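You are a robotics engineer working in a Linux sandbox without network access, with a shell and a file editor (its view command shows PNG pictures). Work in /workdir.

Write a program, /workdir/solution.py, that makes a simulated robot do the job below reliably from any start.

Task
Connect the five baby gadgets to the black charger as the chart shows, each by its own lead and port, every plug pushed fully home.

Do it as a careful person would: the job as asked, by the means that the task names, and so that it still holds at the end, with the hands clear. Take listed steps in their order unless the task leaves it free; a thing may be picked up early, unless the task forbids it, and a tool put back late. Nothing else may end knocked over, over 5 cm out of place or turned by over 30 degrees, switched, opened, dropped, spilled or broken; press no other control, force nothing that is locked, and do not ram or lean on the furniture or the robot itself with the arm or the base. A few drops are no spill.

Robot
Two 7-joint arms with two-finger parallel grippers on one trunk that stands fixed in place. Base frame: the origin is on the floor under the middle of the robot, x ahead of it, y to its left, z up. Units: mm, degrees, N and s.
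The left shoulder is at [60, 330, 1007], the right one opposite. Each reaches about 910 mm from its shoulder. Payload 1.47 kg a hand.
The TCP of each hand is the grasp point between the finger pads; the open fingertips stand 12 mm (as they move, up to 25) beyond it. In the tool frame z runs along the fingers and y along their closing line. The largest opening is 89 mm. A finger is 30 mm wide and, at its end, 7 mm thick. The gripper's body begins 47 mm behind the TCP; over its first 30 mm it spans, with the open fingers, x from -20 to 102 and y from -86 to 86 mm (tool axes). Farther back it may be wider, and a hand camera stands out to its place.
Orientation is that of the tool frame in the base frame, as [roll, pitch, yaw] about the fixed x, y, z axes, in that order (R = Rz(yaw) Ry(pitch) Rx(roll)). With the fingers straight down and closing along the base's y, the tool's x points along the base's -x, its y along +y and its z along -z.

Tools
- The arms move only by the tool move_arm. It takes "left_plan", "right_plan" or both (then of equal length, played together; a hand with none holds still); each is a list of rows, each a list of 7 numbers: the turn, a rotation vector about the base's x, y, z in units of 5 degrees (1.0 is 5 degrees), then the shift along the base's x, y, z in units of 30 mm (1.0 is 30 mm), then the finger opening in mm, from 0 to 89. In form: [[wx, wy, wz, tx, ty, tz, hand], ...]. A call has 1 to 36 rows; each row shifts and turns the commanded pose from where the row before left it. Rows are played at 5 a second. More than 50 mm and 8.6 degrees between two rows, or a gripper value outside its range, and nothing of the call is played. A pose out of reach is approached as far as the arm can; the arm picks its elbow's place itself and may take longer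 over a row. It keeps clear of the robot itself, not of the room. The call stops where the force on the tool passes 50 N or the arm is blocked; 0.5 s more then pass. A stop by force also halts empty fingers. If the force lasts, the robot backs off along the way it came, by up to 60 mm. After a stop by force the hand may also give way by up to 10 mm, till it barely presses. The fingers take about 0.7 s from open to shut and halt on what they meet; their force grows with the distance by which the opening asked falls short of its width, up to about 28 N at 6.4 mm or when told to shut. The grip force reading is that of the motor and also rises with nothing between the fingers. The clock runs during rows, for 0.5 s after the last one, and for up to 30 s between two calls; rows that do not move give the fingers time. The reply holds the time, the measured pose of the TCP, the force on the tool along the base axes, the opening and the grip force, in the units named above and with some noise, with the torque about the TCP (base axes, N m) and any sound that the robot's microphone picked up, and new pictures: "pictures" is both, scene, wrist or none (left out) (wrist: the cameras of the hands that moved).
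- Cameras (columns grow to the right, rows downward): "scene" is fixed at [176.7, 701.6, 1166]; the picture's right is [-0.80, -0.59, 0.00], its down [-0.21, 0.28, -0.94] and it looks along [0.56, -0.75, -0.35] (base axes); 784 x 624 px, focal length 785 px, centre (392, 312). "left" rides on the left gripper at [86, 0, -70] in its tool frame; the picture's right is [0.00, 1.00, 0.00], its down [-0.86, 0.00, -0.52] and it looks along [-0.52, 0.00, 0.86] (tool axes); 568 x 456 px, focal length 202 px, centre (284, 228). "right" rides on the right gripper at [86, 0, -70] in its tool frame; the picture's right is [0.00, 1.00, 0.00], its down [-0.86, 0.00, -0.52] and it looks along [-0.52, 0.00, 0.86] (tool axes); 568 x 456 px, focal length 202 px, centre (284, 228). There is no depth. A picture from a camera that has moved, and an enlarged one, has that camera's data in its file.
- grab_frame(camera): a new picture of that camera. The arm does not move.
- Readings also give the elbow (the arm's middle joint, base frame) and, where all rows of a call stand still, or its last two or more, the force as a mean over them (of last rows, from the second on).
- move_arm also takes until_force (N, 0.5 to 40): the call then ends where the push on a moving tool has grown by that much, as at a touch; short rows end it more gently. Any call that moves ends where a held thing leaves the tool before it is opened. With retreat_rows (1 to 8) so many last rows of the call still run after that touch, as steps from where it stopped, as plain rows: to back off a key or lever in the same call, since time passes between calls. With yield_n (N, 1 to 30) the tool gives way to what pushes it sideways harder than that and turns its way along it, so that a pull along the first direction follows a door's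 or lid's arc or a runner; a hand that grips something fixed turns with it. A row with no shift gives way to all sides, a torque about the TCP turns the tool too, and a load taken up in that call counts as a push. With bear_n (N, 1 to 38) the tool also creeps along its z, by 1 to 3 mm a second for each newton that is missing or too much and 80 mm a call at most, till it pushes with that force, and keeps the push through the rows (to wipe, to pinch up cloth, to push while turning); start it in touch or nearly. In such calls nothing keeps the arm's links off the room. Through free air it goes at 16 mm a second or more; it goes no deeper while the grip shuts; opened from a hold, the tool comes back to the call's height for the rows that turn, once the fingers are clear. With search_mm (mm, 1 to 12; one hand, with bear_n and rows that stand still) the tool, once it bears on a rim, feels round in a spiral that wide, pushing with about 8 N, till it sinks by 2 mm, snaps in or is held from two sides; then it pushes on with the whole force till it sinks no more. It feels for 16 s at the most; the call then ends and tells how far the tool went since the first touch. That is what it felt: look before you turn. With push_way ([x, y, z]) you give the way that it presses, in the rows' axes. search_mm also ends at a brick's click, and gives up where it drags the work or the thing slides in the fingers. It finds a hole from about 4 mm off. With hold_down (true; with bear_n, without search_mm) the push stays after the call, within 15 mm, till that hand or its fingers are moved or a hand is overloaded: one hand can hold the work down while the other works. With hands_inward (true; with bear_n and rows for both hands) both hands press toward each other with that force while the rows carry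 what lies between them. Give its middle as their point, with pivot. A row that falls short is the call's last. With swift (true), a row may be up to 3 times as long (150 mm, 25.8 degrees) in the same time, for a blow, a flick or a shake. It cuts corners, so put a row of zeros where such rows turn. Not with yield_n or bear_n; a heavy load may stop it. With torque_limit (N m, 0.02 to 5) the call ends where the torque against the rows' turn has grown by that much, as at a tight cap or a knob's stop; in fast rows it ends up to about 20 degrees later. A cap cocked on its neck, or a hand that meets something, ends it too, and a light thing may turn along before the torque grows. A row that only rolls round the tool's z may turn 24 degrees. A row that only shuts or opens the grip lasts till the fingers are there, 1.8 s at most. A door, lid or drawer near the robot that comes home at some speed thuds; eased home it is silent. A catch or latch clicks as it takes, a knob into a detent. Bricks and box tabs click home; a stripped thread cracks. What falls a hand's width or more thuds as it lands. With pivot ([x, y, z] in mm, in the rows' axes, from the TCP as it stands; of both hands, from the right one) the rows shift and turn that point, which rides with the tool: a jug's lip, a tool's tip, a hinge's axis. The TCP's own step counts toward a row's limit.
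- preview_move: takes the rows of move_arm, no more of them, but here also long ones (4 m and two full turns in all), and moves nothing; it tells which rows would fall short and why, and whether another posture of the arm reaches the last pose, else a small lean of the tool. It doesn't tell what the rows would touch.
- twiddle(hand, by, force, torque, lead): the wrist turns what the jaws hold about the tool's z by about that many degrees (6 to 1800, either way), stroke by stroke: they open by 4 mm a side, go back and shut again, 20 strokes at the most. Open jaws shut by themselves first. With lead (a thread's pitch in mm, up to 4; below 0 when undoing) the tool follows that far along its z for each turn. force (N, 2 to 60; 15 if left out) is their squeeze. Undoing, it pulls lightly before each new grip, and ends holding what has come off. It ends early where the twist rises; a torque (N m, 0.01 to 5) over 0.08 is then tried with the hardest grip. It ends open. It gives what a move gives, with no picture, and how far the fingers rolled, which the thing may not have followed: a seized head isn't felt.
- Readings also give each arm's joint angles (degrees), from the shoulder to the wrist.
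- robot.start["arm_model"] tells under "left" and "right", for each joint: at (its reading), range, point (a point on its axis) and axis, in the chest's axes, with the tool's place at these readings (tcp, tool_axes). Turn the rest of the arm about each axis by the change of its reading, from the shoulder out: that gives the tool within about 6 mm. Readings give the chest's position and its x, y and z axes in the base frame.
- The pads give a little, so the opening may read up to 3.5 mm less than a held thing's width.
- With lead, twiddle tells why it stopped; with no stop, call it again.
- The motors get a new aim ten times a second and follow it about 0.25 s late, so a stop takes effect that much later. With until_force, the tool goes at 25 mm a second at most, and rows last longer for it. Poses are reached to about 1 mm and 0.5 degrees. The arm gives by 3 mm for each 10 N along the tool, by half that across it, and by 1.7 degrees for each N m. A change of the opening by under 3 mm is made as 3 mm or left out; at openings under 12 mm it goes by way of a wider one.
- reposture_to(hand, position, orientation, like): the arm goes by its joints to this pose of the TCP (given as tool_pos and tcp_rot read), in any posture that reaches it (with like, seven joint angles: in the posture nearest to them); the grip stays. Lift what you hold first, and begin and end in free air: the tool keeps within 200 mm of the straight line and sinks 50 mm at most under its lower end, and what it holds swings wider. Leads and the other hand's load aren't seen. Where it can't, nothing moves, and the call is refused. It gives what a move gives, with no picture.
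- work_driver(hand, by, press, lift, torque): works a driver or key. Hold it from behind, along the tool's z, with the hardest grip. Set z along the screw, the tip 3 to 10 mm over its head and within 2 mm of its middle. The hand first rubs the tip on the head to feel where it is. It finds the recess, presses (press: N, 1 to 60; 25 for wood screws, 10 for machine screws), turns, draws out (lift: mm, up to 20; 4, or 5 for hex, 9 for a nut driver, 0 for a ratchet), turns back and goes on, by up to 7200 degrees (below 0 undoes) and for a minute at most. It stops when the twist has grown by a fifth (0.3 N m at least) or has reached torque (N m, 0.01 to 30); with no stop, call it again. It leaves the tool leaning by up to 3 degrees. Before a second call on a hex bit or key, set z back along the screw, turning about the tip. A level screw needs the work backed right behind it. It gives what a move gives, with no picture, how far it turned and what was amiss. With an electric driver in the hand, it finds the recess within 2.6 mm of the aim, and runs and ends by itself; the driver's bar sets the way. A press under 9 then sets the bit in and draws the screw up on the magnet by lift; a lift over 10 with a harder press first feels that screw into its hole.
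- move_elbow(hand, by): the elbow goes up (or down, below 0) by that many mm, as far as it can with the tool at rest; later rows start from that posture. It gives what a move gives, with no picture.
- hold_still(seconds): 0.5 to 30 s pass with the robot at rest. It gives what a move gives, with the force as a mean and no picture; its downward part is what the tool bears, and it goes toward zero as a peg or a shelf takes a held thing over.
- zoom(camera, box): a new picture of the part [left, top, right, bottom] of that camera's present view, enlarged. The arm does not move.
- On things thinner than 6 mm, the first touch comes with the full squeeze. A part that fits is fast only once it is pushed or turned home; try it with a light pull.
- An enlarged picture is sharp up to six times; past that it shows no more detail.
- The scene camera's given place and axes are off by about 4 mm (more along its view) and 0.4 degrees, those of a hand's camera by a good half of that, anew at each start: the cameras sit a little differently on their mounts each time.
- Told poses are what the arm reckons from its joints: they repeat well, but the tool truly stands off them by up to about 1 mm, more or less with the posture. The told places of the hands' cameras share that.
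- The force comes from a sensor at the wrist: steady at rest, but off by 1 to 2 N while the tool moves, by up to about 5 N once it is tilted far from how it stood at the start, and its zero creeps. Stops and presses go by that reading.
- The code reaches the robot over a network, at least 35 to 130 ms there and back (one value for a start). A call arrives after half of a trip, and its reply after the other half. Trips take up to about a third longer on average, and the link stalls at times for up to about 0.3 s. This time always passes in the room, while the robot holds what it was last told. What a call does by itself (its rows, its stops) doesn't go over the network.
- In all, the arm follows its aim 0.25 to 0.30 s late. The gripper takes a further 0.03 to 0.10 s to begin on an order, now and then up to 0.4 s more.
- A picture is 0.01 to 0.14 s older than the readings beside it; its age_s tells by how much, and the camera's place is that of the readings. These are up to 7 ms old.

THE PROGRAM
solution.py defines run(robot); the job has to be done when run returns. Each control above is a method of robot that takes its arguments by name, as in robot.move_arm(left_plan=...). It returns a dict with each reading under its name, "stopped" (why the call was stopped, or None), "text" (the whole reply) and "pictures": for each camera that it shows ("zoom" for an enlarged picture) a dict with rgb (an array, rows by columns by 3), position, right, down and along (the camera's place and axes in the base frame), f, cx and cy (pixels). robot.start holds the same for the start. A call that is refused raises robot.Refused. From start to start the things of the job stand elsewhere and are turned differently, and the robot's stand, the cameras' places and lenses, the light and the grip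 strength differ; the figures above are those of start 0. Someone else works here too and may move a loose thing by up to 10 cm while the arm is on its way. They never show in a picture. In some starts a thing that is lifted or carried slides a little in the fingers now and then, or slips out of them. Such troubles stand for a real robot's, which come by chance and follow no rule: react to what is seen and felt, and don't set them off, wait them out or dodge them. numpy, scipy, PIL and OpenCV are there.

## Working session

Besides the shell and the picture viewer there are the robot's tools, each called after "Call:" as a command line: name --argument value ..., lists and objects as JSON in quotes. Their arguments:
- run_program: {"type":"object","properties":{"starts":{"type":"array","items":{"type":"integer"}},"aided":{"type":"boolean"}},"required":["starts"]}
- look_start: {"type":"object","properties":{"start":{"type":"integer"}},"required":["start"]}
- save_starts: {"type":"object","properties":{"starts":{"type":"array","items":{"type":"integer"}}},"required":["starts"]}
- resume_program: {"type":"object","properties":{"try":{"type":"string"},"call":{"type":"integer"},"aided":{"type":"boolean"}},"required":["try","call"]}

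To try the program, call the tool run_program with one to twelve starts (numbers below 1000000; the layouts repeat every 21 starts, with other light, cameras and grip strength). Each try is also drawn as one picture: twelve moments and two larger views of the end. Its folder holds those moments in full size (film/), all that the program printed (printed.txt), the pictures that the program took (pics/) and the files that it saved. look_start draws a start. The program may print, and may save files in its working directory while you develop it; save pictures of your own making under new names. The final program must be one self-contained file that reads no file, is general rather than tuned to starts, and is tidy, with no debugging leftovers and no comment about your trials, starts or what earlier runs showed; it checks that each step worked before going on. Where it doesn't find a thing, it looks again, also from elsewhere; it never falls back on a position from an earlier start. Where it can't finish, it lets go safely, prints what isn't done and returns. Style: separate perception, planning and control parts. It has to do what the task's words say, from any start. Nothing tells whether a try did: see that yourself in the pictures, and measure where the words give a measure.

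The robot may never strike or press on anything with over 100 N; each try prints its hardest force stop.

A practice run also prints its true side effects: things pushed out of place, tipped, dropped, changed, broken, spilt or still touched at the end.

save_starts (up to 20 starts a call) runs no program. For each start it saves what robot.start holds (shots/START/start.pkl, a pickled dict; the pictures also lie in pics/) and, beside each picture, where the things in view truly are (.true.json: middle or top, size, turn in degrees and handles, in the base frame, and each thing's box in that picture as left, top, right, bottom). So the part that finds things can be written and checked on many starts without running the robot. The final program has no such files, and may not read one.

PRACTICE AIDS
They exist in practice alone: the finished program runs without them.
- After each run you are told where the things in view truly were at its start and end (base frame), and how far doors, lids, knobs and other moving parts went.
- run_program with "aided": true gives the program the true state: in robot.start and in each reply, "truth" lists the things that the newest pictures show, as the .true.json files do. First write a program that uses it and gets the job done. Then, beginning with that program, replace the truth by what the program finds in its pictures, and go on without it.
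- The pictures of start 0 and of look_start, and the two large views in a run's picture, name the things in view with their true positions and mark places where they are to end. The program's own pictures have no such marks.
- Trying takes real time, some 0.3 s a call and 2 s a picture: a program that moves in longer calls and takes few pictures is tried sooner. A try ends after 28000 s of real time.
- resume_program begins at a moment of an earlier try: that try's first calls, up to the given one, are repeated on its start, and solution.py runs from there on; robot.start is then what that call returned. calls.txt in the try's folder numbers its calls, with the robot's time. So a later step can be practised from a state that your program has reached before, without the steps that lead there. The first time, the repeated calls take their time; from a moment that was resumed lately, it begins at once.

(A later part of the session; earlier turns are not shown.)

```bash
cd /workdir && cat src/p4_control.py src/devtail.py
```

```text
# ---------------------------------------------------------------------------------------------
# Control
# ---------------------------------------------------------------------------------------------

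# The most that a row shifts and turns.
BRISK, CAREFUL, SLOW, CREEP = (42, 8.2), (24, 7), (5, 3), (2, 1)
ROUGH_PREVIEW = (120, 45)
ROWS_PER_CALL = 36
# N for each mm that the arm is held back, along a plug and across it.
STIFFNESS_ALONG, STIFFNESS_ACROSS = 2.2, 4.0
# A harder push makes a plug slide in the fingers.
HARDEST_GRIPPED_PUSH = 32.0
HARDEST_SHOVE = 43.0
# A harder pull on a cord moves the things that it is wound round or plugged into.
HARDEST_TUG = 4.0
# Aside and up from where a socket seems to be.
PROBES = ((0, 0), (0, 0.7), (0, -0.7), (0.8, 0.3), (-0.8, 0.3), (0, 1.5), (0, -1.5), (1.6, 0), (-1.6, 0))


def rows_between(start, end, opening, count):
    frames = [frame(*pose) for pose in np.linspace(start, end, count + 1)]
    return [[*(Rotation.from_matrix(b[:3, :3] @ a[:3, :3].T).as_rotvec(degrees=True) / 5).tolist(),
             *((b[:3, 3] - a[:3, 3]) / 30).tolist(), float(opening)] for a, b in zip(frames, frames[1:])]


def row_count(start, end, pace):
    change = np.subtract(end, start)
    return int(max(1, np.ceil(np.linalg.norm(change[:3]) / pace[0]), np.ceil(np.abs(change[3:]).sum() / pace[1])))


def rows_in_step(paths, pace):
    """{arm: rows} that take the arms of {arm: path} through their poses together."""
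    plans = {arm: [] for arm in paths}
    for legs in zip(*(zip([arm.pose, *path], path) for arm, path in paths.items())):
        count = max(row_count(start, end, pace) for start, end in legs)
        for arm, (start, end) in zip(paths, legs):
            plans[arm] += rows_between(start, end, arm.opening, count)
    return plans


def play(plans, **options):
    """Plays the rows of {arm: rows} together, in as many calls as they take."""
    robot = next(iter(plans)).robot
    for first in range(0, max(map(len, plans.values())), ROWS_PER_CALL):
        parts = {f"{arm.name}_plan": rows[first:first + ROWS_PER_CALL] for arm, rows in plans.items()}
        try:
            reply = robot.move_arm(**parts, **options)
        except robot.Refused as refusal:
            raise Setback(f"a move was refused ({refusal})") from refusal
        for arm in plans:
            arm.reply = reply
            arm.heard_snap |= "snap" in reply["text"]
        if reply["stopped"]:
            break


def can_follow(paths):
    """Whether the arms of {arm: path} reach all of their poses."""
    robot = next(iter(paths)).robot
    plans = {f"{arm.name}_plan": rows for arm, rows in rows_in_step(paths, ROUGH_PREVIEW).items()}
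    try:
        text = robot.preview_move(**plans)["text"]
    except robot.Refused as refusal:
        note("  preview refused", refusal)  #DEV
        return False
    if "fall short" in text: note("  preview", text[:260])  #DEV
    return "fall short" not in text


def move_together(goals, settle=0):
    """Moves each arm of {arm: pose} at once; gives the arms that did not arrive."""
    plans = rows_in_step({arm: [goal] for arm, goal in goals.items()}, BRISK)
    play({arm: rows + arm.still_rows(settle) for arm, rows in plans.items()})
    return [arm for arm, goal in goals.items() if not arm.arrived(goal)]


def carry(paths):
    """Moves what the hands of {arm: path} hold, and gives way if its lead catches on anything."""
    widths = {arm: arm.width for arm in paths}
    for poses in zip(*paths.values()):
        goals, starts = dict(zip(paths, poses)), {arm: arm.pose for arm in paths}
        for last in (False, True):
            play(rows_in_step({arm: [goal] for arm, goal in goals.items()}, CAREFUL), until_force=HARDEST_TUG)
            caught = [arm for arm, goal in goals.items() if not arm.ran_to(goal)]
            for arm in caught: note("  carry stopped", arm.pose, arm.read("ft_force"), arm.width, arm.reply["stopped"])  #DEV
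            if any(arm.width < 0.6 * width for arm, width in widths.items()):
                raise Setback("it slipped out of the fingers")
            if not caught:
                break
            if last:
                for arm, start in starts.items():
                    back = start - arm.pose
                    arm.press(arm.pose + back * min(30 / max(np.linalg.norm(back[:3]), 1), 1))
                raise Caught("its lead caught on something")


class Arm:
    """One arm with its gripper and camera. Its pose is the one that it was last told to hold."""

    def __init__(self, robot, name):
        self.robot, self.name = robot, name
        self.side = 1 if name == "left" else -1
        self.correction = np.eye(4)
        self.opening = WIDE_OPEN
        self.reply = robot.start
        self.heard_snap = False
        self.table_touches = []
        self.pose = np.zeros(6)
        self.take_bearing()

    def read(self, quantity):
        return np.array(self.reply[f"{self.name}_{quantity}"], float)

    def measured(self, near_yaw):
        matrix = frame(*self.read("tool_pos"))
        matrix[:3, :3] = Rotation.from_euler("xyz", self.read("tcp_rot"), degrees=True).as_matrix() @ TOOL_TO_HAND
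        return pose_of(matrix, near_yaw)

    def take_bearing(self):
        """Sets the pose from the readings, with the yaw counted as the last joint is wound."""
        self.pose = self.measured(self.side * (self.read("joint angles")[6] + 180))

    @property
    def width(self):
        return float(self.read("grip_width"))

    @property
    def is_contorted(self):
        first, second, third = self.read("joint angles")[:3]
        return second < 0 or max(abs(first), abs(third)) > 100

    def rows(self, path, pace):
        return rows_in_step({self: path}, pace)[self]

    def still_rows(self, count):
        return [[0.0] * 6 + [float(self.opening)]] * count

    def ran_to(self, goal):
        """Takes over the outcome of rows that lead to the goal; tells whether all were played."""
        if self.reply["stopped"]:
            self.take_bearing()
            return False
        self.pose = np.array(goal, float)
        return True

    def arrived(self, goal, within=15):
        """As ran_to, for a hand in free air, whose readings then set the reckoned pose right."""
        error = self.measured(goal[3]) - goal
        if self.reply["stopped"] or np.abs(error).max() > 2.5: note("  short", self.name, np.array(goal), error, str(self.reply["stopped"])[:90], self.read("ft_force"), self.read("joint angles"))  #DEV
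        if not self.ran_to(goal):
            return False
        self.pose += error * (1.0 if np.abs(error).max() > 2 else 0.5)
        return np.abs(error[:3]).max() < within and np.abs(error[3:]).max() < max(6, 0.4 * within)

    def move(self, *path, pace=BRISK, opening=None, settle=0, within=15):
        """Moves through free air."""
        self.opening = self.opening if opening is None else opening
        for _ in range(2):
            play({self: self.rows(path, pace) + self.still_rows(settle)})
            if self.arrived(path[-1], within):
                return
            # The robot also stops when empty fingers part from a thing that both of them touched.
            if "held thing" not in str(self.reply["stopped"]):
                break
        raise Setback(f"the {self.name} hand did not get where it should")

    def press(self, *path, pace=SLOW):
        """Moves where something may hold the hand back by a few millimetres."""
        play({self: self.rows(path, pace)})
        if not self.ran_to(path[-1]):
            note("  press stopped", self.reply["stopped"])  #DEV
            raise Setback(f"the {self.name} hand was stopped")

    def feel(self, *path, force, pace):
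        """Moves along the path till something pushes back; tells whether anything did."""
        play({self: self.rows(path, pace)}, until_force=force)
        return not self.ran_to(path[-1])

    def grip(self, opening):
        self.opening = opening
        play({self: self.still_rows(2)})

    def close(self, width):
        """Shuts the fingers on a thing of that width; a leaning hand sinks so that they stay low."""
        lower = shifted(self.pose, z=-(self.opening - width) / 2 * abs(np.sin(np.radians(self.pose[5]))))
        self.opening = 0
        self.press(self.pose, lower, lower)

    def land(self, grasp, spare_cords):
        """Lowers the open fingers on either side of a plug or a cord till they touch the table.

        With spare_cords they then rise above any cord that they would otherwise jam as they close.
        """
        self.move(raised(grasp.pose, 30), opening=grasp.opening, pace=CAREFUL)
        self.move(raised(grasp.pose, 16), pace=CAREFUL, within=3)
        touched = self.feel(raised(grasp.pose, -4), force=3, pace=CREEP)
        floor = np.median([0.5, *self.table_touches])
        height = self.read("tool_pos")[2] - grasp.pose[2] if touched else floor
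        note("  touch", touched, height, floor, self.read("ft_force"), grasp)  #DEV
        if height > floor + CORD_THICKNESS + 1.5:
            raise Setback("the fingers came down on something")
        if not grasp.over_cord and height < floor + 2.5:
            self.table_touches.append(height)
        if grasp.over_cord and spare_cords:
            height = max(height, floor + CORD_THICKNESS - 0.3)
        self.press(shifted(grasp.pose, z=height + 0.5), pace=CREEP)

    def reposture(self, pose):
        """Goes to the pose by the joints, into the plain posture with the elbow up; tells whether it could."""
        hand = frame(*pose)
        wrist = transform(hand, (0, 0, WRIST_BEHIND_HAND))[:2] - SHOULDER * [1, self.side]
        inward = -self.side * np.degrees(np.arctan2(wrist[1], wrist[0]))
        like = [inward + 10, 20, -10, 105, 0, 55, np.clip(self.side * pose[3] + inward - 180, -170, 170)]
        orientation = Rotation.from_matrix(hand[:3, :3] @ TOOL_TO_HAND).as_euler("xyz", degrees=True)
        try:
            self.reply = self.robot.reposture_to(hand=self.name, position=[float(v) for v in pose[:3]],
                                                 orientation=orientation.tolist(), like=[float(v) for v in like])
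        except self.robot.Refused as refusal:
            note("  reposture refused", refusal)  #DEV
            return False
        note("  reposture", self.name, self.read("joint angles"), self.reply["t"])  #DEV
        self.take_bearing()
        return True

    def look(self, point=None, zoom=1.0):
        """A picture from the hand's camera, enlarged about a point of the room."""
        if point is None:
            picture = self.robot.grab_frame(camera=self.name)["pictures"][self.name]
        else:
            whole = self.robot.start["pictures"][self.name]
            camera = frame(*self.pose) @ self.correction @ CAMERA_MOUNT
            middle = View(None, camera, None, whole["f"], np.array([whole["cx"], whole["cy"]])).project(point)
            half = PICTURE_SIZE / zoom / 2
            middle = np.clip(middle, half, PICTURE_SIZE - half)
            box = [int(round(edge)) for edge in (*(middle - half), *(middle + half))]
            picture = self.robot.zoom(camera=self.name, box=box)["pictures"]["zoom"]
        return View.from_picture(picture, self.correction)


class Hold:
    """A plug between an arm's fingers."""

    def __init__(self, arm, colour, shape, in_hand):
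        self.arm, self.colour, self.shape, self.in_hand = arm, colour, shape, in_hand

    @property
    def plug(self):
        return pose_of(frame(*self.arm.pose) @ frame(*self.in_hand), self.arm.pose[3])

    @property
    def fingertip(self):
        """The fingers' front corner, in the plug's frame."""
        return transform(np.linalg.inv(frame(*self.in_hand)), (FINGER_HALF_WIDTH, 0, -FINGER_REACH))

    @property
    def sticks_out(self):
        """How far the plug's body stands out ahead of the fingers."""
        return PLUG_LENGTH / 2 - self.fingertip[0]

    @property
    def is_sound(self):
        """Whether the plug sits well enough in the fingers to be pushed home."""
        lean = -self.in_hand[4] - GRASP_TILT[self.shape.size]
        return 1.5 < self.sticks_out < 12 and self.in_hand[2] > -FINGER_REACH - 3.5 and -5 < lean < 14

    def hand_for(self, plug_frame, near_yaw):
        return pose_of(plug_frame @ np.linalg.inv(frame(*self.in_hand)), near_yaw)

    def measure(self, view):
        """Finds the plug's pose in the hand from a picture; tells whether that is clear and about as before."""
        excess = self.arm.width - self.shape.width
        if not -1.5 < excess < 3:
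            note("  width", self.arm.width)  #DEV
            raise Setback("the fingers are not closed on the plug alone")
        square = excess < 0.3
        expected = self.in_hand * (1, 0, 1, 0, 1, not square)
        self.in_hand, support = fit_held_plug(view, self.colour, self.shape, expected, square)
        note("  held", self.arm.width, "was", expected, "is", self.in_hand, support); dump("held", view=view, colour=self.colour, shape=self.shape, was=expected, pose=self.in_hand, width=self.arm.width)  #DEV
        if support < 0.35:
            raise Setback("the plug can't be made out between the fingers")
        return support > 0.75 and np.linalg.norm((self.in_hand - expected)[:3]) < 1.8


class Insertion:
    """Pushes a held plug into the socket ahead of it, in steps that give way to the sides."""

    def __init__(self, hold, tip_length):
        self.hold, self.arm, self.tip_length = hold, hold.arm, tip_length
        self.unloaded = self.arm.read("ft_force")
        self.rim = None
        self.stretched = False
        self.arm.heard_snap = False

    @property
    def push(self):
        return self.unloaded[0] - self.arm.read("ft_force")[0]

    @property
    def side_load(self):
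        return self.arm.read("ft_force")[1:] - self.unloaded[1:]

    @property
    def progress(self):
        return self.arm.read("tool_pos")[0]

    def step(self, ahead):
        load = self.side_load * (self.push > 1.5)
        give = np.sign(load) * np.clip((np.abs(load) - 0.7) / STIFFNESS_ACROSS, 0, 1)
        self.arm.press(shifted(self.arm.pose, ahead, *give))
        self.stretched = "out of reach" in self.arm.reply["text"]
        if self.stretched:
            self.arm.pose = shifted(self.arm.measured(self.arm.pose[3]), x=self.push / STIFFNESS_ALONG)
        self.trace.append(f"{self.progress % 100:.1f}/{self.push:.0f}/{self.side_load[0]:.0f},{self.side_load[1]:.0f}" + "*" * self.arm.heard_snap)  #DEV

    def advance(self, force, travel):
        """Steps on till the push has that force, the hand has gone that far or the plug snaps in."""
        end = self.progress + travel
        self.trace = []  #DEV
        for _ in range(30):
            if self.push > force or self.progress > end or self.arm.heard_snap:
                break
            self.step(2.2)
            if self.stretched:
                note("  stretched")  #DEV
                break
        note("  adv", force, *self.trace); self.trace = []  #DEV

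    def ease(self, force):
        """Takes the strain out of the arm, but for that push."""
        self.arm.press(shifted(self.arm.measured(self.arm.pose[3]), x=force / STIFFNESS_ALONG))
        self.trace.append(f"e{self.progress % 100:.1f}/{self.push:.0f}/{self.side_load[0]:.0f},{self.side_load[1]:.0f}")  #DEV

    def find_opening(self):
        """Sets the tip on the socket, here and there round the aim; tells whether it has sunk in."""
        aim = self.arm.pose
        for aside, up in PROBES:
            if aside or up:
                note("  feel", aside, up)  #DEV
                self.ease(0)
                self.arm.press(shifted(aim, y=aside, z=up), shifted(aim, y=aside, z=up))
            self.advance(1.5, 14)
            self.rim = self.progress
            self.advance(12, 1.0)
            if self.progress > self.rim + 0.8 or self.arm.heard_snap:
                return True
        return False

    def push_on(self, force, travel):
        """Pushes till the plug snaps in and goes no farther; tells whether it did."""
        self.advance(force, travel)
        for _ in range(4 * self.arm.heard_snap):
            before = self.progress
            if self.push < force + 3:
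                self.step(1.8)
            if self.progress - before < 0.3:
                break
        self.ease(1)
        note("  push", self.arm.heard_snap, "", *self.trace, self.arm.width)  #DEV
        return self.arm.heard_snap

    def is_stuck(self):
        """Whether a light pull finds the plug held by the socket."""
        self.ease(-5)
        stuck = self.push < -1.5
        self.ease(0)
        note("  stuck", stuck, *self.trace)  #DEV
        return stuck

    def regrip(self):
        """Lets a plug that is part of the way in line up with its socket; tells whether it is held again."""
        arm, width = self.arm, self.hold.shape.width
        arm.grip(width + 6)
        arm.press(shifted(arm.pose, x=min(self.rim + 0.5 * self.tip_length - arm.pose[0], 0)))
        arm.grip(0)
        note("  again", arm.width)  #DEV
        return arm.width > width - 2

    def shove(self):
        """Lets go of a plug that is part of the way in, and pushes it on from behind."""
        arm = self.arm
        arm.grip(arm.width + 8)
        arm.press(shifted(arm.pose, x=-PLUG_LENGTH - 9, z=-1 - self.hold.fingertip[2]))
        arm.grip(SLEEVE_THICKNESS + 2)
        return self.push_on(HARDEST_SHOVE, 30)

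    def run(self):
        """Pushes the plug in; tells whether the socket has it now. Only a snap says that it is fully home."""
        if not self.find_opening():
            return False
        if self.push_on(HARDEST_GRIPPED_PUSH, self.tip_length + 20):
            return True
        if not self.is_stuck():
            return False
        for _ in range(3):
            if not self.regrip():
                raise Setback("it came out of its socket")
            if self.push_on(HARDEST_GRIPPED_PUSH, self.tip_length + 20):
                return True
        self.shove()
        return True


import pickle as _pk, io as _io, sys as _sys, base64 as _b64, traceback as _tb
np.set_printoptions(suppress=True, linewidth=250, precision=1)
CAP = 1300
_S = dict(n=0, calls=0, t=0)
def _plain(o):
    if isinstance(o, (list, tuple)): return [_plain(x) for x in o]
    if isinstance(o, dict): return {k: _plain(v) for k, v in o.items()}
    if isinstance(o, View): return dict(_c='View', **{**vars(o), 'rgb': cv2.imencode('.png', o.rgb, [cv2.IMWRITE_PNG_COMPRESSION, 1])[1]})
    if hasattr(o, '__dataclass_fields__'): return dict(_c=type(o).__name__, **_plain(vars(o)))
    return o
def note(*a):
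    with open('log.txt', 'a') as f: print(f"[{_S['calls']} {_S['t']:.0f}s]", *[round(x, 2) if isinstance(x, float) else x for x in a], file=f)
def mark(s): note('  @', s)
def dump(name, **k):
    _S['n'] += 1; _pk.dump(_plain(k), open('d%03d_%s.pkl' % (_S['n'], name), 'wb')); note('    dump', _S['n'], name)
def extra(r): return [x for x in r['text'].split('\n') if not x.startswith(('left_', 'right_', 'chest', 't:'))]
def _state(job):
    ix = lambda k: [i for i, s in enumerate(job.bench.sockets) if s is k][0]
    return dict(corr={s: a.correction.tolist() for s, a in job.arms.items()}, table=float(job.bench.table), sockets=[(s.position.tolist(), s.kind) for s in job.bench.sockets],
                leads=[(l.colour, float(l.length), [(c.size, ix(c.socket), c.home) for c in l.ends]) for l in job.leads])
def checkpoint(job):
    with open('states.txt', 'a') as f: print(_S['calls'], repr(_state(job)), file=f)
    note('== checkpoint')
    if _S['t'] > CAP: raise SystemError('time cap')
def restore(job):
    if RESUME is None: return False
    for s, c in RESUME['corr'].items(): job.arms[s].correction = np.array(c)
    job.bench = Bench(RESUME['table'], [Socket(np.array(p), k) for p, k in RESUME['sockets']]); so = job.bench.sockets
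    job.leads = [Lead(c, tuple(Connection(c, z, so[i], h, h) for z, i, h in ends), n) for c, n, ends in RESUME['leads']]
    return True
class _Proxy:
    def __init__(s, r): s._r = r; s.start = dict(r.start); s.Refused = r.Refused
    def __getattr__(s, n):
        f = getattr(s._r, n)
        def g(**k):
            try: r = f(**k)
            finally: _S['calls'] += 1
            _S['t'] = r.get('t', _S['t']) or _S['t']
            if 'heard' in r.get('text', '') and 'heard: snap\n' not in r['text']+'\n': note('  HEARD', [x for x in r['text'].split('\n') if 'heard' in x])
            return r
        return g
_run = run
_print = print
def print(*a, **k):
    if 'file' not in k: note('PRINT', *a)
    _print(*a, **k)
def run(robot):
    p = _Proxy(robot)
    if RESUME is not None:
        p.start['pictures'] = {h: dict(f=202.2, cx=284.0, cy=228.0) for h in ('left', 'right')}
        if 'left_tool_pos' not in p.start: p.start.update({k: v for k, v in robot.hold_still(seconds=0.5).items() if k != 'pictures'})
    try: _run(p)
    except SystemError: note('PRINT time cap')
    except Exception:
        note(_tb.format_exc()); raise
```

```bash
cd /workdir && cat src/p3_planning.py | sed -n 1,330p
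```

```text
# ---------------------------------------------------------------------------------------------
# Planning: what goes where, and in which order
# ---------------------------------------------------------------------------------------------

SHOULDER = np.array([60.0, 330.0])
WRIST_BEHIND_HAND = 245.0
WRIST_REACH = 715.0
CHARGER_HEIGHT = 74.0
GADGET_HEIGHT = 165.0
# A depth is a distance in front of the row of sockets.
TABLE_DEPTH = 200.0
HANGING_DEPTH = 80.0
BEND_DEPTH = 130.0
LEAST_HAND_GAP = 220.0
MOST_MOVES = 9


@dataclass(eq=False)
class Connection:
    """One plug and the socket that it belongs in."""
    colour: str
    size: str
    socket: Socket
    home: bool = False
    snapped: bool = False
    tries: int = 0

    def __str__(self):
        return f"{self.size} {self.colour} plug"

    @property
    def seat(self):
        """Where the middle of the plug is once it is home."""
        return self.socket.position - (PLUG_LENGTH / 2, 0, 0)


@dataclass(eq=False)
class Lead:
    """A lead with its two connections, the places at which taking hold of it has failed, and
    (place, size) of the plugs that have been looked at closely."""
    colour: str
    ends: tuple
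    length: float = 250.0
    moves: int = 0
    bad_places: list = field(default_factory=list)
    known_sizes: list = field(default_factory=list)

    def __str__(self):
        return f"{self.colour} lead"

    def other(self, end):
        return self.ends[self.ends[0] is end]

    @property
    def is_tied(self):
        return any(end.home for end in self.ends)

    @property
    def tether(self):
        """How far the loose plug can lie from the bend of the cord that leaves the other one's socket."""
        return np.sqrt((self.length - 57) ** 2 - (BEND_DEPTH - PLUG_LENGTH / 2) ** 2)

    def loop(self):
        """How the cord will lie once both plugs are home."""
        first, last = (end.seat[:2] for end in self.ends)
        share = np.linspace(0, 1, 80)[:, None]
        weights = (1 - share) ** (3, 2, 1, 0) * share ** (0, 1, 2, 3) * (1, 3, 3, 1)
        bows = [weights @ [first, first - (out, 0), last - (out, 0), last] for out in range(100, 260, 10)]
        return min(bows, key=lambda bow: abs(np.linalg.norm(np.diff(bow, axis=0), axis=1).sum() + 8 - self.length))


@dataclass
class Bench:
    """The table's height and the row of sockets, from the robot's left to its right."""
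    table: float
    sockets: list

    @property
    def ports(self):
        return [socket for socket in self.sockets if socket.kind == "port"]

    @property
    def gadgets(self):
        return [socket for socket in self.sockets if socket.kind != "port"]

    @property
    def middle(self):
        return (self.sockets[0].position[1] + self.sockets[-1].position[1]) / 2

    @property
    def line(self):
        """Slope and offset of the line along which most of the fronts stand."""
        x, y, _ = np.transpose([socket.position for socket in self.gadgets])
        slope = np.median([(x[i] - x[k]) / (y[i] - y[k]) for i in range(len(x)) for k in range(i)])
        return slope, np.median(x - slope * y)

    @property
    def yaw(self):
        return -np.degrees(np.arctan(self.line[0]))

    @property
    def standing_out(self):
        return [socket for socket in self.sockets if np.polyval(self.line, socket.position[1]) - socket.position[0] > 2.5]

    def slide(self, socket, y):
        """Takes over that a socket has moved along the row, and with a port the whole charger."""
        shift = (0, y - socket.position[1], 0)
        for moved in self.ports if socket.kind == "port" else [socket]:
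            moved.position = moved.position + shift

    def relocate(self, sockets, found):
        """Takes over what was found for these sockets; tells whether each of them was among it."""
        costs = np.array([[np.sum(((old.position - new.position) * (1, 1, 30)) ** 2)
                           + 1e6 * ((old.kind == "port") != (new.kind == "port")) for new in found] for old in sockets])
        rows, columns = linear_sum_assignment(costs.reshape(len(sockets), len(found)))
        if len(rows) < len(sockets) or np.any(costs[rows, columns] > 120 ** 2):
            return False
        shifts = [found[column].position - old.position for old, column in zip(sockets, columns) if old.kind == "port"]
        for port in self.ports if shifts else ():
            port.position = port.position + np.mean(shifts, axis=0)
        for old, column in zip(sockets, columns):
            old.position, old.kind, old.label = found[column].position, found[column].kind, found[column].label
        return True

    def face(self, y):
        """How far ahead the fronts of the gadgets stand."""
        x, ys, _ = np.transpose([socket.position for socket in self.sockets[::-1]])
        return np.interp(y, ys, x)

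    def depth(self, points):
        return self.face(points[..., 1]) - points[..., 0]

    def clearance(self, points):
        """The least distance by which points stay in front of the gadgets or above them."""
        over_charger = np.abs(points[:, 1] - self.ports[2].position[1]) < 3 * PORT_PITCH - 6
        top = self.table + np.where(over_charger, CHARGER_HEIGHT, GADGET_HEIGHT)
        return np.maximum(self.depth(points), points[:, 2] - top).min()


def assign_sockets(chart, bench):
    """The leads with the sockets that the chart gives them; None if its names can't be told apart."""
    likeness = np.array([[word_likeness(word, socket.label) for socket in bench.gadgets] for _, word in chart])
    rows, columns = linear_sum_assignment(-likeness)
    note("likeness", columns, (100 * likeness[rows, columns]).round())  #DEV
    if np.sort(likeness[rows, columns])[1] < 0.6:
        return None
    return [Lead(colour, (Connection(colour, "large", port), Connection(colour, "small", bench.gadgets[column])))
            for (colour, _), port, column in zip(chart, bench.ports, columns)]


def match_plugs(lead, table_map):
    """{open connection: sighting} for a lead's loose plugs; reopens a connection whose plug has come out."""
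    seen = [sighting for sighting in table_map.plugs(lead.colour)
            if not any(end.home and table_map.shadows(sighting, end.seat) for end in lead.ends)]
    for end in lead.ends:
        if end.home and not table_map.shows(lead.colour, end.seat): note("  not seen at home", end)  #DEV
        if end.home and len(seen) > sum(not e.home for e in lead.ends) and not table_map.shows(lead.colour, end.seat):
            distances = [np.linalg.norm(sighting.pose[:2] - end.seat[:2]) for sighting in seen]
            # A plug that has snapped in takes its gadget along sooner than it comes out.
            end.home = end.snapped and min(distances) < 80
            if end.home:
                del seen[np.argmin(distances)]
    waiting = [end for end in lead.ends if not end.home]

    def mismatch(end, sighting):
        sizes = [size for place, size in lead.known_sizes if np.linalg.norm(place - sighting.pose[:2]) < 15]
        width = PLUG_WIDTH[sizes[-1]] if sizes else sighting.breadth - 0.5
        return (width - PLUG_WIDTH[end.size]) ** 2 + 0.005 * abs(sighting.pose[1] - end.seat[1])

    costs = np.array([[mismatch(end, sighting) for sighting in seen] for end in waiting], float)
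    matched = {waiting[row]: seen[column]
               for row, column in zip(*linear_sum_assignment(costs.reshape(len(waiting), len(seen))))}
    if len(matched) == 2:
        first, second = (sighting.pose[:2] for sighting in matched.values())
        lead.length = max(lead.length, np.linalg.norm(first - second))
    return matched


def plug_places(lead, sightings, table_map):
    """Where a lead's loose plugs lie. One that is hidden is put at the far end of its cord, a bad place."""
    places = {end: sightings[end].pose[:2] for end in lead.ends if end in sightings}
    cord = table_map.points(lead.colour)
    for end in lead.ends:
        if not end.home and end not in places and len(cord):
            other = lead.other(end)
            places[end] = cord[np.linalg.norm(cord - places.get(other, other.seat[:2]), axis=1).argmax()]
            lead.bad_places.append(places[end])
            note("  hidden", end, places[end])  #DEV
    return places


def nearness(places, points, margin):
    """1 for places within the margin of any of the points, and 0 for those well beyond it."""
    if len(points) == 0:
        return np.zeros(places.shape[:-1])
    return np.exp(-(np.maximum(cKDTree(points).query(places)[0] - margin, 0) / 11) ** 2)


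def ramp(value, start, width):
    return np.maximum((value - start) / width, 0)


def overreach(side, places):
    """The trouble of places that are far from an arm's shoulder."""
    return ramp(np.linalg.norm(places - SHOULDER * [1, side], axis=-1), WRIST_REACH - 40, 15)


def hanging_leg(connection):
    """Points under the part of a plugged-in cord that doesn't rest on the table."""
    return connection.socket.position[:2] - np.outer(np.arange(0, HANGING_DEPTH, 5), (1, 0))


def bend(connection):
    return connection.socket.position[:2] - (BEND_DEPTH, 0)


@dataclass
class Obstacle:
    """A lead as it is in the way of the others: (points, margin, weight) parts, and its loop if closed."""
    parts: list
    loop: np.ndarray = None

    def crowding(self, places):
        return np.max([weight * nearness(places, points, margin) for points, margin, weight in self.parts], axis=0)

    def encloses(self, places):
        x, y = self.loop[np.argsort(self.loop[:, 1])].T
        return places[..., 0] > np.interp(places[..., 1], y, x, left=np.inf, right=np.inf) - 6

    def snag(self, places, anchors, goal):
        """How badly a cord from places to anchors, lying under the loop, would wrap it on the way to goal."""
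        if self.loop is None:
            return 0.0
        cords = np.linspace(places, anchors + 0 * places, 16)
        doubled_back = (cords[..., 1] - goal[1]) * np.sign(places[:, 1] - goal[1])
        passed = self.encloses(cords) & (np.abs(cords[..., 1] - goal[1]) < np.abs(places[:, 1] - goal[1]) + 1)
        return np.minimum(ramp(np.max(doubled_back * passed, axis=0), 10, 60), 1.2)


class Layings:
    """Many ways at once of laying down a straight lead that runs along y: each turns and shifts it."""

    def __init__(self, centres, slants):
        self.centres = centres
        self.rotations = Rotation.from_euler("z", slants[:, None], degrees=True).as_matrix()[:, :2, :2]

    def laid(self, points):
        return np.einsum("nij,...j->...ni", self.rotations, points) + self.centres

    def origins(self, places):
        return np.einsum("nji,nj->ni", self.rotations, places - self.centres)


@dataclass
class LaidObstacle(Obstacle):
    """A straight lead as it is in the way after each of the layings."""
    layings: Layings = None

    def crowding(self, places):
        return super().crowding(self.layings.origins(places))


@dataclass(eq=False)
class Drag:
    """Taking a lead by its cord, at grip, and shifting it over the table."""
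    lead: Lead
    grip: np.ndarray
    shift: np.ndarray


@dataclass(eq=False)
class Lift:
    """Taking a lead by its plugs, at grips, with the left and the right hand, and laying them at goals."""
    lead: Lead
    grips: np.ndarray
    goals: np.ndarray
    slant: float


class Forecast:
    """Finds the order of the leads in which they hook, bury and snag one another least.

    places holds where the plug of each open connection lies. A trouble of 1 is about a failed try.
    """

    def __init__(self, leads, places, table_map, bench):
        self.places, self.table_map, self.bench = places, table_map, bench
        self.open = [lead for lead in leads if any(end in places for end in lead.ends)]
        self.now = {lead: self.as_it_lies(lead) for lead in leads}
        self.closed = {lead: Obstacle([(lead.loop(), 16, 1.0), *((hanging_leg(end), 20, 1.5) for end in lead.ends)],
                                      lead.loop()) for lead in self.open}
        self.crossings = {(upper, lower): 1.0 for lower in self.open for colour in table_map.lying_on(lower.colour)
                          for upper in leads if upper.colour == colour}
        self.troubles = {lead: self.trouble(lead, self.loose_places(lead), self.now, self.crossings)
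                         for lead in self.open}

    def loose_places(self, lead):
        return {end: self.places[end][None] for end in lead.ends if end in self.places}

    def as_it_lies(self, lead):
        home = [end for end in lead.ends if end.home]
        cord = self.table_map.points(lead.colour)
        cord = cord[self.bench.depth(cord) > HANGING_DEPTH - 20] if len(home) == 2 else cord
        parts = [(cord, 14, 1.0) if home else (cord, 11, 0.35),
                 ([self.places[end] for end in lead.ends if end in self.places], 25, 1.0),
                 *((hanging_leg(end), 20, 1.5) for end in home)]
        return Obstacle(parts, lead.loop() if len(home) == 2 else None)

    def remoteness(self, places):
        """The trouble of places at the table's edge or too far aside for the cameras."""
        return (ramp(self.bench.depth(places), TABLE_DEPTH - 15, 15)
                + ramp(np.abs(places[..., 1] - self.bench.middle), 470, 40))

    def awkwardness(self, lead, places):
        """The trouble of taking hold at places, whatever the other leads do."""
        depth = self.bench.depth(places)
        return (np.minimum(ramp(-depth, -44, 12), 1.5) + ramp(-depth, -64, 150) + self.remoteness(places)
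                + sum(0.7 * nearness(places, [bad], 12) for bad in lead.bad_places))

    def entanglement(self, lead, other, crossings):
        """The trouble of moving a lead along the table while it lies under the other one, or on it."""
        return (2.0 * (other in self.open) * crossings.get((other, lead), 0)
                + 0.7 * (not lead.is_tied) * crossings.get((lead, other), 0))

    def trouble(self, lead, places, now, crossings):
        """For candidate places of a lead's loose plugs: a function that, given the leads that are closed
        before it, tells the trouble of beginning with either end."""
        others = [other for other in now if other is not lead]
        own, by_other = {}, {}
        for first, place in places.items():
```

```bash
cd /workdir && cat src/p3_planning.py | sed -n 330,630p; cat lg.sh dev.py; ls runs | tail -30
```

```text
        for first, place in places.items():
            second = lead.other(first)
            picks = [(first, place, places.get(second, bend(second)))]
            own[first] = 0.0
            if second in places:
                offset = places[second] - bend(first)
                distance = np.linalg.norm(offset, axis=1)
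                trailed = bend(first) + offset * np.minimum(lead.tether / distance, 1)[:, None]
                picks.append((second, trailed, bend(first)))
                # A slack cord pushes the loose plug about, and a taut one trails it past the others.
                own[first] = (np.minimum(ramp(lead.tether - distance, 25, 110), 0.7)
                              + ramp(distance, lead.tether, 1000))
            own[first] += sum(self.awkwardness(lead, at) for _, at, _ in picks)
            for other in others:
                loose, closed = (
                    sum(obstacle.crowding(at) + obstacle.snag(at, anchor, end.seat) for end, at, anchor in picks)
                    for obstacle in (now[other], self.closed.get(other, now[other])))
                by_other[first, other] = loose + self.entanglement(lead, other, crossings), closed
        delay = 0.3 * lead.is_tied
        return lambda before: {first: own[first] + delay * len(before)
                               + sum(by_other[first, other][other in before] for other in others) for first in places}

    def totals(self, troubles):
        """The trouble in all for each order of the open leads."""
        @cache
        def least(lead, before):
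            return reduce(np.minimum, troubles[lead](before).values())

        return {order: sum(least(lead, frozenset(order[:index])) for index, lead in enumerate(order))
                for order in permutations(self.open)}

    def best_drag(self, lead):
        """The drag of a lead that leaves the least trouble in all, its own included, and that trouble."""
        loose = [end for end in lead.ends if end in self.places]
        cord = self.table_map.points(lead.colour)
        cord = cord[np.unique(cord // 16, axis=0, return_index=True)[1]]
        to_plug = cKDTree([self.places[end] for end in loose]).query(cord)[0]
        cord = cord[(to_plug > 40) & (to_plug < 190)]
        if len(cord) == 0:
            return None, np.inf
        steps = np.array([(x, y) for x in range(-90, 91, 15) for y in range(-200, 201, 20) if np.hypot(x, y) > 25])
        grips, shifts = np.repeat(cord, len(steps), axis=0), np.tile(steps, (len(cord), 1))
        goals = grips + shifts
        others = {other: obstacle for other, obstacle in self.now.items() if other is not lead}
        legs = [point for other in self.now for end in other.ends if end.home for point in hanging_leg(end)]
        effort = (0.55 + 0.2 * lead.moves + 0.001 * np.linalg.norm(shifts, axis=1) + self.awkwardness(lead, grips)
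                  + self.awkwardness(lead, goals) + 1.5 * nearness(np.linspace(grips, goals, 8), legs, 20).max(axis=0)
                  + ramp(-self.bench.depth(grips), -56, 12))
        for other, obstacle in others.items():
            effort += (2 * obstacle.crowding(grips) + 0.5 * obstacle.crowding(goals)
                       + 1.5 * nearness(grips, self.table_map.points(other.colour), 4)
                       + self.entanglement(lead, other, self.crossings))
        places = {}
        for end in lead.ends:
            if end in loose:
                piece = np.linalg.norm(self.places[end] - grips, axis=1)
                offset = self.places[end] - goals
                distance = np.maximum(np.linalg.norm(offset, axis=1), 1)
                trailed = goals + offset * np.minimum(piece / distance, 1)[:, None]
                # A short piece of cord is stiff enough to push its plug along; a long one may bow.
                pushed = self.places[end] + shifts
                places[end] = np.where(piece[:, None] < 90, pushed, trailed)
                effort += (piece >= 90) * ramp(piece - distance, 30, 120) + self.remoteness(places[end])
                effort += 0.5 * np.minimum(self.remoteness(pushed), 1)
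                effort += 0.5 * sum(obstacle.crowding(places[end]) for obstacle in others.values())
            elif end.home:
                piece = lead.length - np.linalg.norm(self.places[loose[0]] - grips, axis=1)
                effort += ramp(np.linalg.norm(goals - end.seat[:2], axis=1) - piece, -70, 15)
        crossings = {pair: 1.0 for pair in self.crossings if lead not in pair}
        troubles = {**self.troubles, lead: self.trouble(lead, places, self.now, crossings)}
        totals = effort + reduce(np.minimum, self.totals(troubles).values())
        best = totals.argmin()
        return Drag(lead, grips[best], shifts[best]), totals[best]

    def best_lift(self, lead):
        """As best_drag, for lifting a lead that is loose at both ends, with nothing on it, and laying it straight."""
        if not all(end in self.places for end in lead.ends) or any(lower is lead for _, lower in self.crossings):
            return None, np.inf
        ends = sorted(lead.ends, key=lambda end: -self.places[end][1])
        grips = np.array([self.places[end] for end in ends])
        length = np.linalg.norm(grips[0] - grips[1]) + np.clip(self.table_map.slack(lead.colour, *grips) - 1.5, 0, 30)
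        straight = np.linspace((0, length / 2), (0, -length / 2), 60)
        depths, ys, slants = (part.ravel() for part in np.meshgrid(
            np.arange(70, TABLE_DEPTH - 10, 8), self.bench.middle + np.arange(-360, 361, 20), (0, 3, -3, 7, -7, 12, -12)))
        layings = Layings(np.column_stack([self.bench.face(ys) - depths, ys]), slants)
        cords = layings.laid(straight)
        others = [other for other in self.now if other is not lead]
        effort = (0.3 + 0.2 * lead.moves + 0.0003 * np.abs(ys - grips[:, 1].mean())
                  + ramp(grips[1, 1] - grips[0, 1], -LEAST_HAND_GAP, 10) + self.remoteness(cords - (10, 0)).max(axis=0))
        for side, grip, goal in zip((1, -1), grips[:, None], cords[[0, -1]]):
            effort += self.awkwardness(lead, grip) + overreach(side, grip) + overreach(side, goal)
            effort += ramp(-self.bench.depth(goal), -72, 12)
            effort += sum(0.7 * self.now[other].crowding(grip) + 0.5 * self.now[other].crowding(goal) for other in others)
        crossings = {pair: 1.0 for pair in self.crossings if lead not in pair}
        for other in others:
            crossings[lead, other] = nearness(cords[::2], self.table_map.points(other.colour), 7).max(axis=0)
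            effort += 0.8 * crossings[lead, other]
        now = {**self.now, lead: LaidObstacle([(straight, 14, 0.35), (straight[[0, -1]], 25, 1.0)], layings=layings)}
        troubles = {other: self.trouble(other, self.loose_places(other), now, crossings) for other in self.open}
        troubles[lead] = self.trouble(lead, dict(zip(ends, cords[[0, -1]])), now, crossings)
        totals = effort + reduce(np.minimum, self.totals(troubles).values())
        best = totals.argmin()
        return Lift(lead, grips, cords[[0, -1], best], slants[best]), totals[best]

    def next_action(self):
        """The connection to make next, or a drag or lift that is better done first."""
        totals = self.totals(self.troubles)
        order = min(totals, key=totals.get)
        note("order", totals[order], *[f"{lead.colour[0]}:" + "/".join(f"{e.size[0]}{v[0]:.1f}" for e, v in self.troubles[lead](order[:i]).items()) for i, lead in enumerate(order)], *[u.colour[0] + ">" + l.colour[0] for u, l in self.crossings])  #DEV
        first = self.troubles[order[0]](())
        options = [(min(first, key=first.get), totals[order][0])]
        options += [best(lead) for lead in self.open if lead.moves < MOST_MOVES for best in (self.best_lift, self.best_drag)]
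        note("  options", *[f"{type(a).__name__[0]}{a.lead.colour[0]}{v:.2f}" for a, v in options[1:] if v < options[0][1] + 0.3])  #DEV
        return min(options, key=lambda option: option[1])[0]


# ---------------------------------------------------------------------------------------------
# Planning: grasps and paths
# ---------------------------------------------------------------------------------------------

# The hand leans back from the gadgets, which are taller than the charger.
GRASP_TILT = {"large": 7.0, "small": 12.0}
PLUG_STICKS_OUT = 4.5
CARRY_HEIGHT = 82.0
LIFT_HEIGHT = 90.0
STAND_OFF = 30.0
# How far the arm aims beyond the plug's seat in a hard push.
PUSH_STRAIN = 20.0


@dataclass
class Grasp:
    pose: np.ndarray
    opening: float
    cost: float
    over_cord: bool


def raised(pose, by):
    """The pose, lifted the way that the hand leans sideways."""
    return shifted(pose, *(by * frame(yaw=pose[3], roll=pose[5])[:3, 2]))


def hand_hull(pose, opening):
    """The outermost points of a hand."""
    half = opening / 2
    profile = [(15, half + 7, -FINGER_REACH), (15, half + 18, 20), (12, half + 28, 28), (12, half + 37, 35),
               (12, 0.5 * half + 50, 38), (12, 0.6 * half + 57, 41), (20, 53, 47), (20, 53, 110)]
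    points = [(fore * x, side * y, z) for x, y, z in profile for fore in (1, -1) for side in (1, -1)]
    points += [(x, side * 20, z) for x, z in ((58, 80), (-108, 63)) for side in (1, -1)]
    return transform(frame(*pose), points)


def pose_around(plug, opening, tilt, lean, floor):
    """The hand's pose with the plug between its fingers and their lowest corner at floor."""
    front = transform(frame(tilt=tilt), (FINGER_HALF_WIDTH, 0, -FINGER_REACH))
    leaning = frame(*plug[:4], 0, lean)
    pose = pose_of(leaning @ frame(PLUG_LENGTH / 2 - PLUG_STICKS_OUT - front[0], 0, -front[2], tilt=tilt), plug[3])
    return raised(pose, (floor - hand_hull(pose, opening)[:, 2].min()) / leaning[2, 2])


def plan_grasp(thing, width, tilt, bench, cords=(), plugs=()):
    """The best way to put the fingers round a plug or a cord of that width; None if there is no room.

    cords and plugs are points on those of the other leads.
    """
    def under_fingers(points, opening):
        x, y = ((np.reshape(points, (-1, 2)) - thing[:2]) @ frame(yaw=thing[3])[:2, :2]).T
        middle = PLUG_LENGTH / 2 - PLUG_STICKS_OUT - FINGER_HALF_WIDTH
        return np.sum((np.abs(x - middle) < FINGER_HALF_WIDTH + 1) & (np.abs(y) < opening / 2 + FINGER_THICKNESS + 1))

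    options = []
    for lean in (0, 4, -4, 8, -8, 12, -12, 16, -16):
        for play in (12, 8, 5):
            opening = width + play + 6 * abs(np.sin(np.radians(lean)))
            pose = pose_around(thing, opening, tilt, lean, bench.table)
            if bench.clearance(hand_hull(pose, opening)) > 2.5 and under_fingers(plugs, opening) < 12:
                covered = under_fingers(cords, opening)
                cost = 0.5 * (abs(lean) + np.sqrt(covered) + under_fingers(plugs, opening)) + 0.2 * (12 - play)
                options.append(Grasp(pose, opening, cost, covered > 25))
    return min(options, key=lambda grasp: grasp.cost, default=None)


def other_leads(table_map, colour):
    """Points on the cords, and points on the plugs, of all leads but this one."""
    others = [other for other in LEAD_COLOURS if other != colour]
    plugs = [transform(frame(*plug.pose), (x, y, 0))[:2] for other in others for plug in table_map.plugs(other)
             for x in range(-14, 22) for y in np.arange(1 - plug.breadth / 2, plug.breadth / 2)]
    return np.concatenate([table_map.points(other) for other in others]), plugs


def plan_cord_grasp(table_map, colour, point, heading, bench):
    """The grasp of a lead's bare cord next to a point, with about that yaw; None if there is none."""
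    piece = table_map.cord_near(colour, point)
    if piece is None:
        return None
    cord = np.array([*piece[0], bench.table + CORD_THICKNESS / 2, unwrap(piece[1], heading, 180), 0, 0])
    return plan_grasp(cord, CORD_THICKNESS, 0, bench, *other_leads(table_map, colour))


def plan_lifting_grasp(table_map, colour, point, heading, bench):
    """The upright grasp of a lead's plug next to a point, with about that yaw; None if there is none."""
    seen = table_map.plug_near(colour, point)
    if seen is None:
        return None
    plug = np.array([*seen.pose[:3], unwrap(seen.pose[3], heading, 180), 0, 0])
    return plan_grasp(plug, seen.breadth, 0, bench, *other_leads(table_map, colour))


def drag_goal(pose, shift, bench):
    """The pose, shifted as far as the gadgets leave room, with the fingertips above the loose plugs."""
    goal = shifted(pose, *shift, PLUG_THICKNESS + 2)
    return shifted(goal, x=min(bench.clearance(hand_hull(goal, CORD_THICKNESS + 12)) - 3, 0))


def lifting_paths(poses, lift, bench):
    """The ways of two hands, from the poses in which they hold a lead's plugs to just above their new places."""
    paths = []
    for pose, grip, goal in zip(poses, lift.grips, lift.goals):
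        end = drag_goal(shifted(pose, yaw=unwrap(90 + lift.slant, pose[3], 180) - pose[3]), goal - grip, bench)
        paths.append([raised(pose, LIFT_HEIGHT), raised(end, LIFT_HEIGHT - end[2] + pose[2]), end])
    return paths


def rolling_paths(plug, bench):
    """The ways in which the fingertips can take a plug that stands on its side and lay it on its broad face."""
    def rolled(yaw, angle, height):
        start = pose_around(shifted(plug, yaw=yaw), PLUG_THICKNESS, 0, 0, bench.table + 7.5)
        hand = np.linalg.inv(frame(*plug[:4])) @ frame(*start)
        pose = pose_of(frame(*plug[:4], 0, angle) @ hand, start[3])
        return shifted(pose, z=bench.table + height - hand_hull(pose, PLUG_THICKNESS + 8)[:, 2].min())

    # It is turned farther than needed at first, so that the whole lead turns over with it.
    steps = ((0, 150), (0, 7.5), (0, 25), (45, 22), (80, 14), (54, 14), (54, -3))
    paths = [[rolled(yaw, way * angle, height) for angle, height in steps] for yaw in (0, 180) for way in (1, -1)]
    return [path for path in paths if min(bench.clearance(hand_hull(pose, PLUG_THICKNESS + 12)) for pose in path) > 2.5]


def plug_in_socket(position, yaw, gap):
    """The frame of a plug that is lined up with a socket, with that gap before its body."""
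    return frame(*position, yaw) @ frame(-PLUG_LENGTH / 2 - gap)


def unwound_yaw(lead, connection, yaw):
    """The plug's yaw, counted so that turning it to zero lays its cord in a plain bow."""
    return unwrap(yaw, 45 * np.sign(connection.seat[1] - lead.other(connection).seat[1]))


def strain(side, pose):
    """How hard an arm finds a pose: 0 where it is easy, about 1 and more at its limits."""
    wrist = transform(frame(*pose), (0, 0, WRIST_BEHIND_HAND))[:2] - SHOULDER * [1, side]
    last_joint = side * (pose[3] - np.degrees(np.arctan2(wrist[1], wrist[0]))) - 180
    return max(np.linalg.norm(wrist) - WRIST_REACH + 50, 0) / 50 + max(abs(last_joint) - 170, 0) / 40


def ways_to_reach(paths):
    """(side, path) for the paths with whole turns added to their yaw, the easiest first."""
    ways = [(side, [shifted(pose, yaw=turn) for pose in path])
            for path in paths for side in (1, -1) for turn in (-360, 0, 360)]
    costs = [np.mean([strain(side, pose) - 3e-5 * side * pose[1] for pose in path]) for side, path in ways]
    return [ways[index] for index in np.argsort(costs, kind="stable") if costs[index] < 2]


def carry_path(start, goal, bench):
    """From near the table up, over what is plugged in already, and down to the goal."""
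    def above(pose):
        return np.array([min(pose[0], bench.face(pose[1]) - 80), pose[1], bench.table + CARRY_HEIGHT, *pose[3:]])

    return [above(start), above(goal), goal]


def clear_spot(y, cords, bench):
    """A place for a plug in front of the row, at about y and away from these points on cords."""
    offsets = np.array([(x, aside) for x in range(-50, 31, 10) for aside in range(-60, 61, 10)])
    places = offsets + (bench.face(y) - 105, y)
    costs = nearness(places, cords, 18) + 0.004 * np.linalg.norm(offsets, axis=1)
    return places[costs.argmin()]


def moving_path(plug, grasp, goals, bench):
    """Roughly the whole way of a hand, from high above a lying plug to where that plug has the goal frames."""
    hand = np.linalg.inv(frame(*plug)) @ frame(*grasp.pose)
    poses = [pose_of(goal @ hand, plug[3] / 2) for goal in goals]
    return [raised(grasp.pose, 170), grasp.pose, *carry_path(grasp.pose, poses[0], bench), *poses[1:]]


def connecting_path(plug, grasp, socket, bench):
    goals = [plug_in_socket(socket.position, bench.yaw, gap) for gap in (STAND_OFF + 10, -PUSH_STRAIN)]
    return moving_path(plug, grasp, goals, bench)


def staging_poses(plug, socket, cords, bench):
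    """Where a plug can be laid down on the way to its socket, the farthest along first."""
    poses = []
    for way, turn in ((1, 1), (1, 0.6), (1, 0.3), (1, 0), (0.5, 0.6), (0.5, 0)):
        spot = clear_spot(plug[1] + way * (socket.position[1] - plug[1]), cords, bench)
        poses.append(np.array([*spot, plug[2], (1 - turn) * plug[3], 0, 0]))
    return poses
#!/bin/bash
# usage: lg.sh run from_call to_call [extra grep -v]
awk -v a=$2 -v b=$3 '{n=substr($1,2)+0} n>=a && n<=b' runs/$1/log.txt | grep -v "dump\|checkpoint\|@ before${4:+\\|$4}" | sed -E 's/np.float64\(([0-9.-]{1,5})[0-9]*\)/\1/g; s/array//g; s/ +/ /g; s/stopped in row [0-9]+ \((left|right) hand\): //; s/the force on the tool changed by as much as.*/UF/; s/Grasp\(pose=//; s/landing_opening/lo/; s/\[ /[/g' | cut -c1-230
from util import L,glob,bgr,mont
import json,time,pickle
import sys
for _f in sorted(glob.glob('src/p[0-9]*.py')): exec(compile(open(_f).read(),_f,'exec'))
np.set_printoptions(suppress=True,linewidth=170,precision=2)
def truth(s):
    T={}
    for f in glob.glob(f'shots/{s%21}/pics/*.true.json'):
        for t in json.load(open(f))['things']: T[t['name']]=t
    return T
PAL=dict(red=(0,0,255),yellow=(0,255,255),green=(0,255,0),blue=(255,80,0),purple=(255,0,255))
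def drawmap(m,k=1):
    a=np.ascontiguousarray(m.rgb[...,::-1].astype(np.uint8)); b=np.zeros_like(a)
    for c in PAL: b[m.masks[c]]=PAL[c]
    b=cv2.resize(b,None,fx=k,fy=k,interpolation=0); a=cv2.resize(a,None,fx=k,fy=k)
    for c in PAL:
        for s in m.plugs(c):
            u=(s.pose[:2]-m.origin)[::-1]*k; d=np.array([np.sin(np.radians(s.pose[3])),np.cos(np.radians(s.pose[3]))])*25*k
            cv2.arrowedLine(b,tuple(u.astype(int)),tuple((u+d).astype(int)),(255,255,255),1)
    return a[::-1,::-1].copy(),b[::-1,::-1].copy()
def note(*a): pass
def dump(*a,**k): pass
def _un(o):
    if isinstance(o,list): return [_un(x) for x in o]
    if isinstance(o,dict):
        d={k:_un(v) for k,v in o.items() if k!='_c'}
        if o.get('_c')=='View': d['rgb']=cv2.imdecode(d['rgb'],1)
        if '_c' in o:
            x=object.__new__(globals()[o['_c']]); vars(x).update(d); return x
        return d
    return o
def D(run,n=None):
    if n is not None: run=glob.glob(f'runs/{run}*/d{n:03d}_*.pkl')[0]
    return _un(L(run))
def up(v,gamma=1):
    im=v.rgb[::-1,::-1,::-1].copy()
    return im if gamma==1 else (255*(im/255.)**gamma).astype(np.uint8)
def overlay(v,edges,pose,col=(255,255,255),im=None):
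    im=up(v,0.75) if im is None else im
    B=frame(*pose); P=edges(transform(np.linalg.inv(B),v.eye))[0]
    for u in PICTURE_SIZE-v.project(transform(B,P))-0.5: cv2.circle(im,tuple(np.round(u*16).astype(int)),14,col,-1,cv2.LINE_AA,4)
    return im
018_start59
018_start60
018_start62
019_start58
020_start58
020_start60
021_start63
021_start64
021_start66
021_start68
021_start71
021_start73
021_start76
021_start77
021_start79
021_start81
021_start82
021_start83
028_start204
028_start217
028_start218
028_start225
028_start228
028_start245
028_start250
028_start262
028_start265
028_start268
028_start290
028_start76
```

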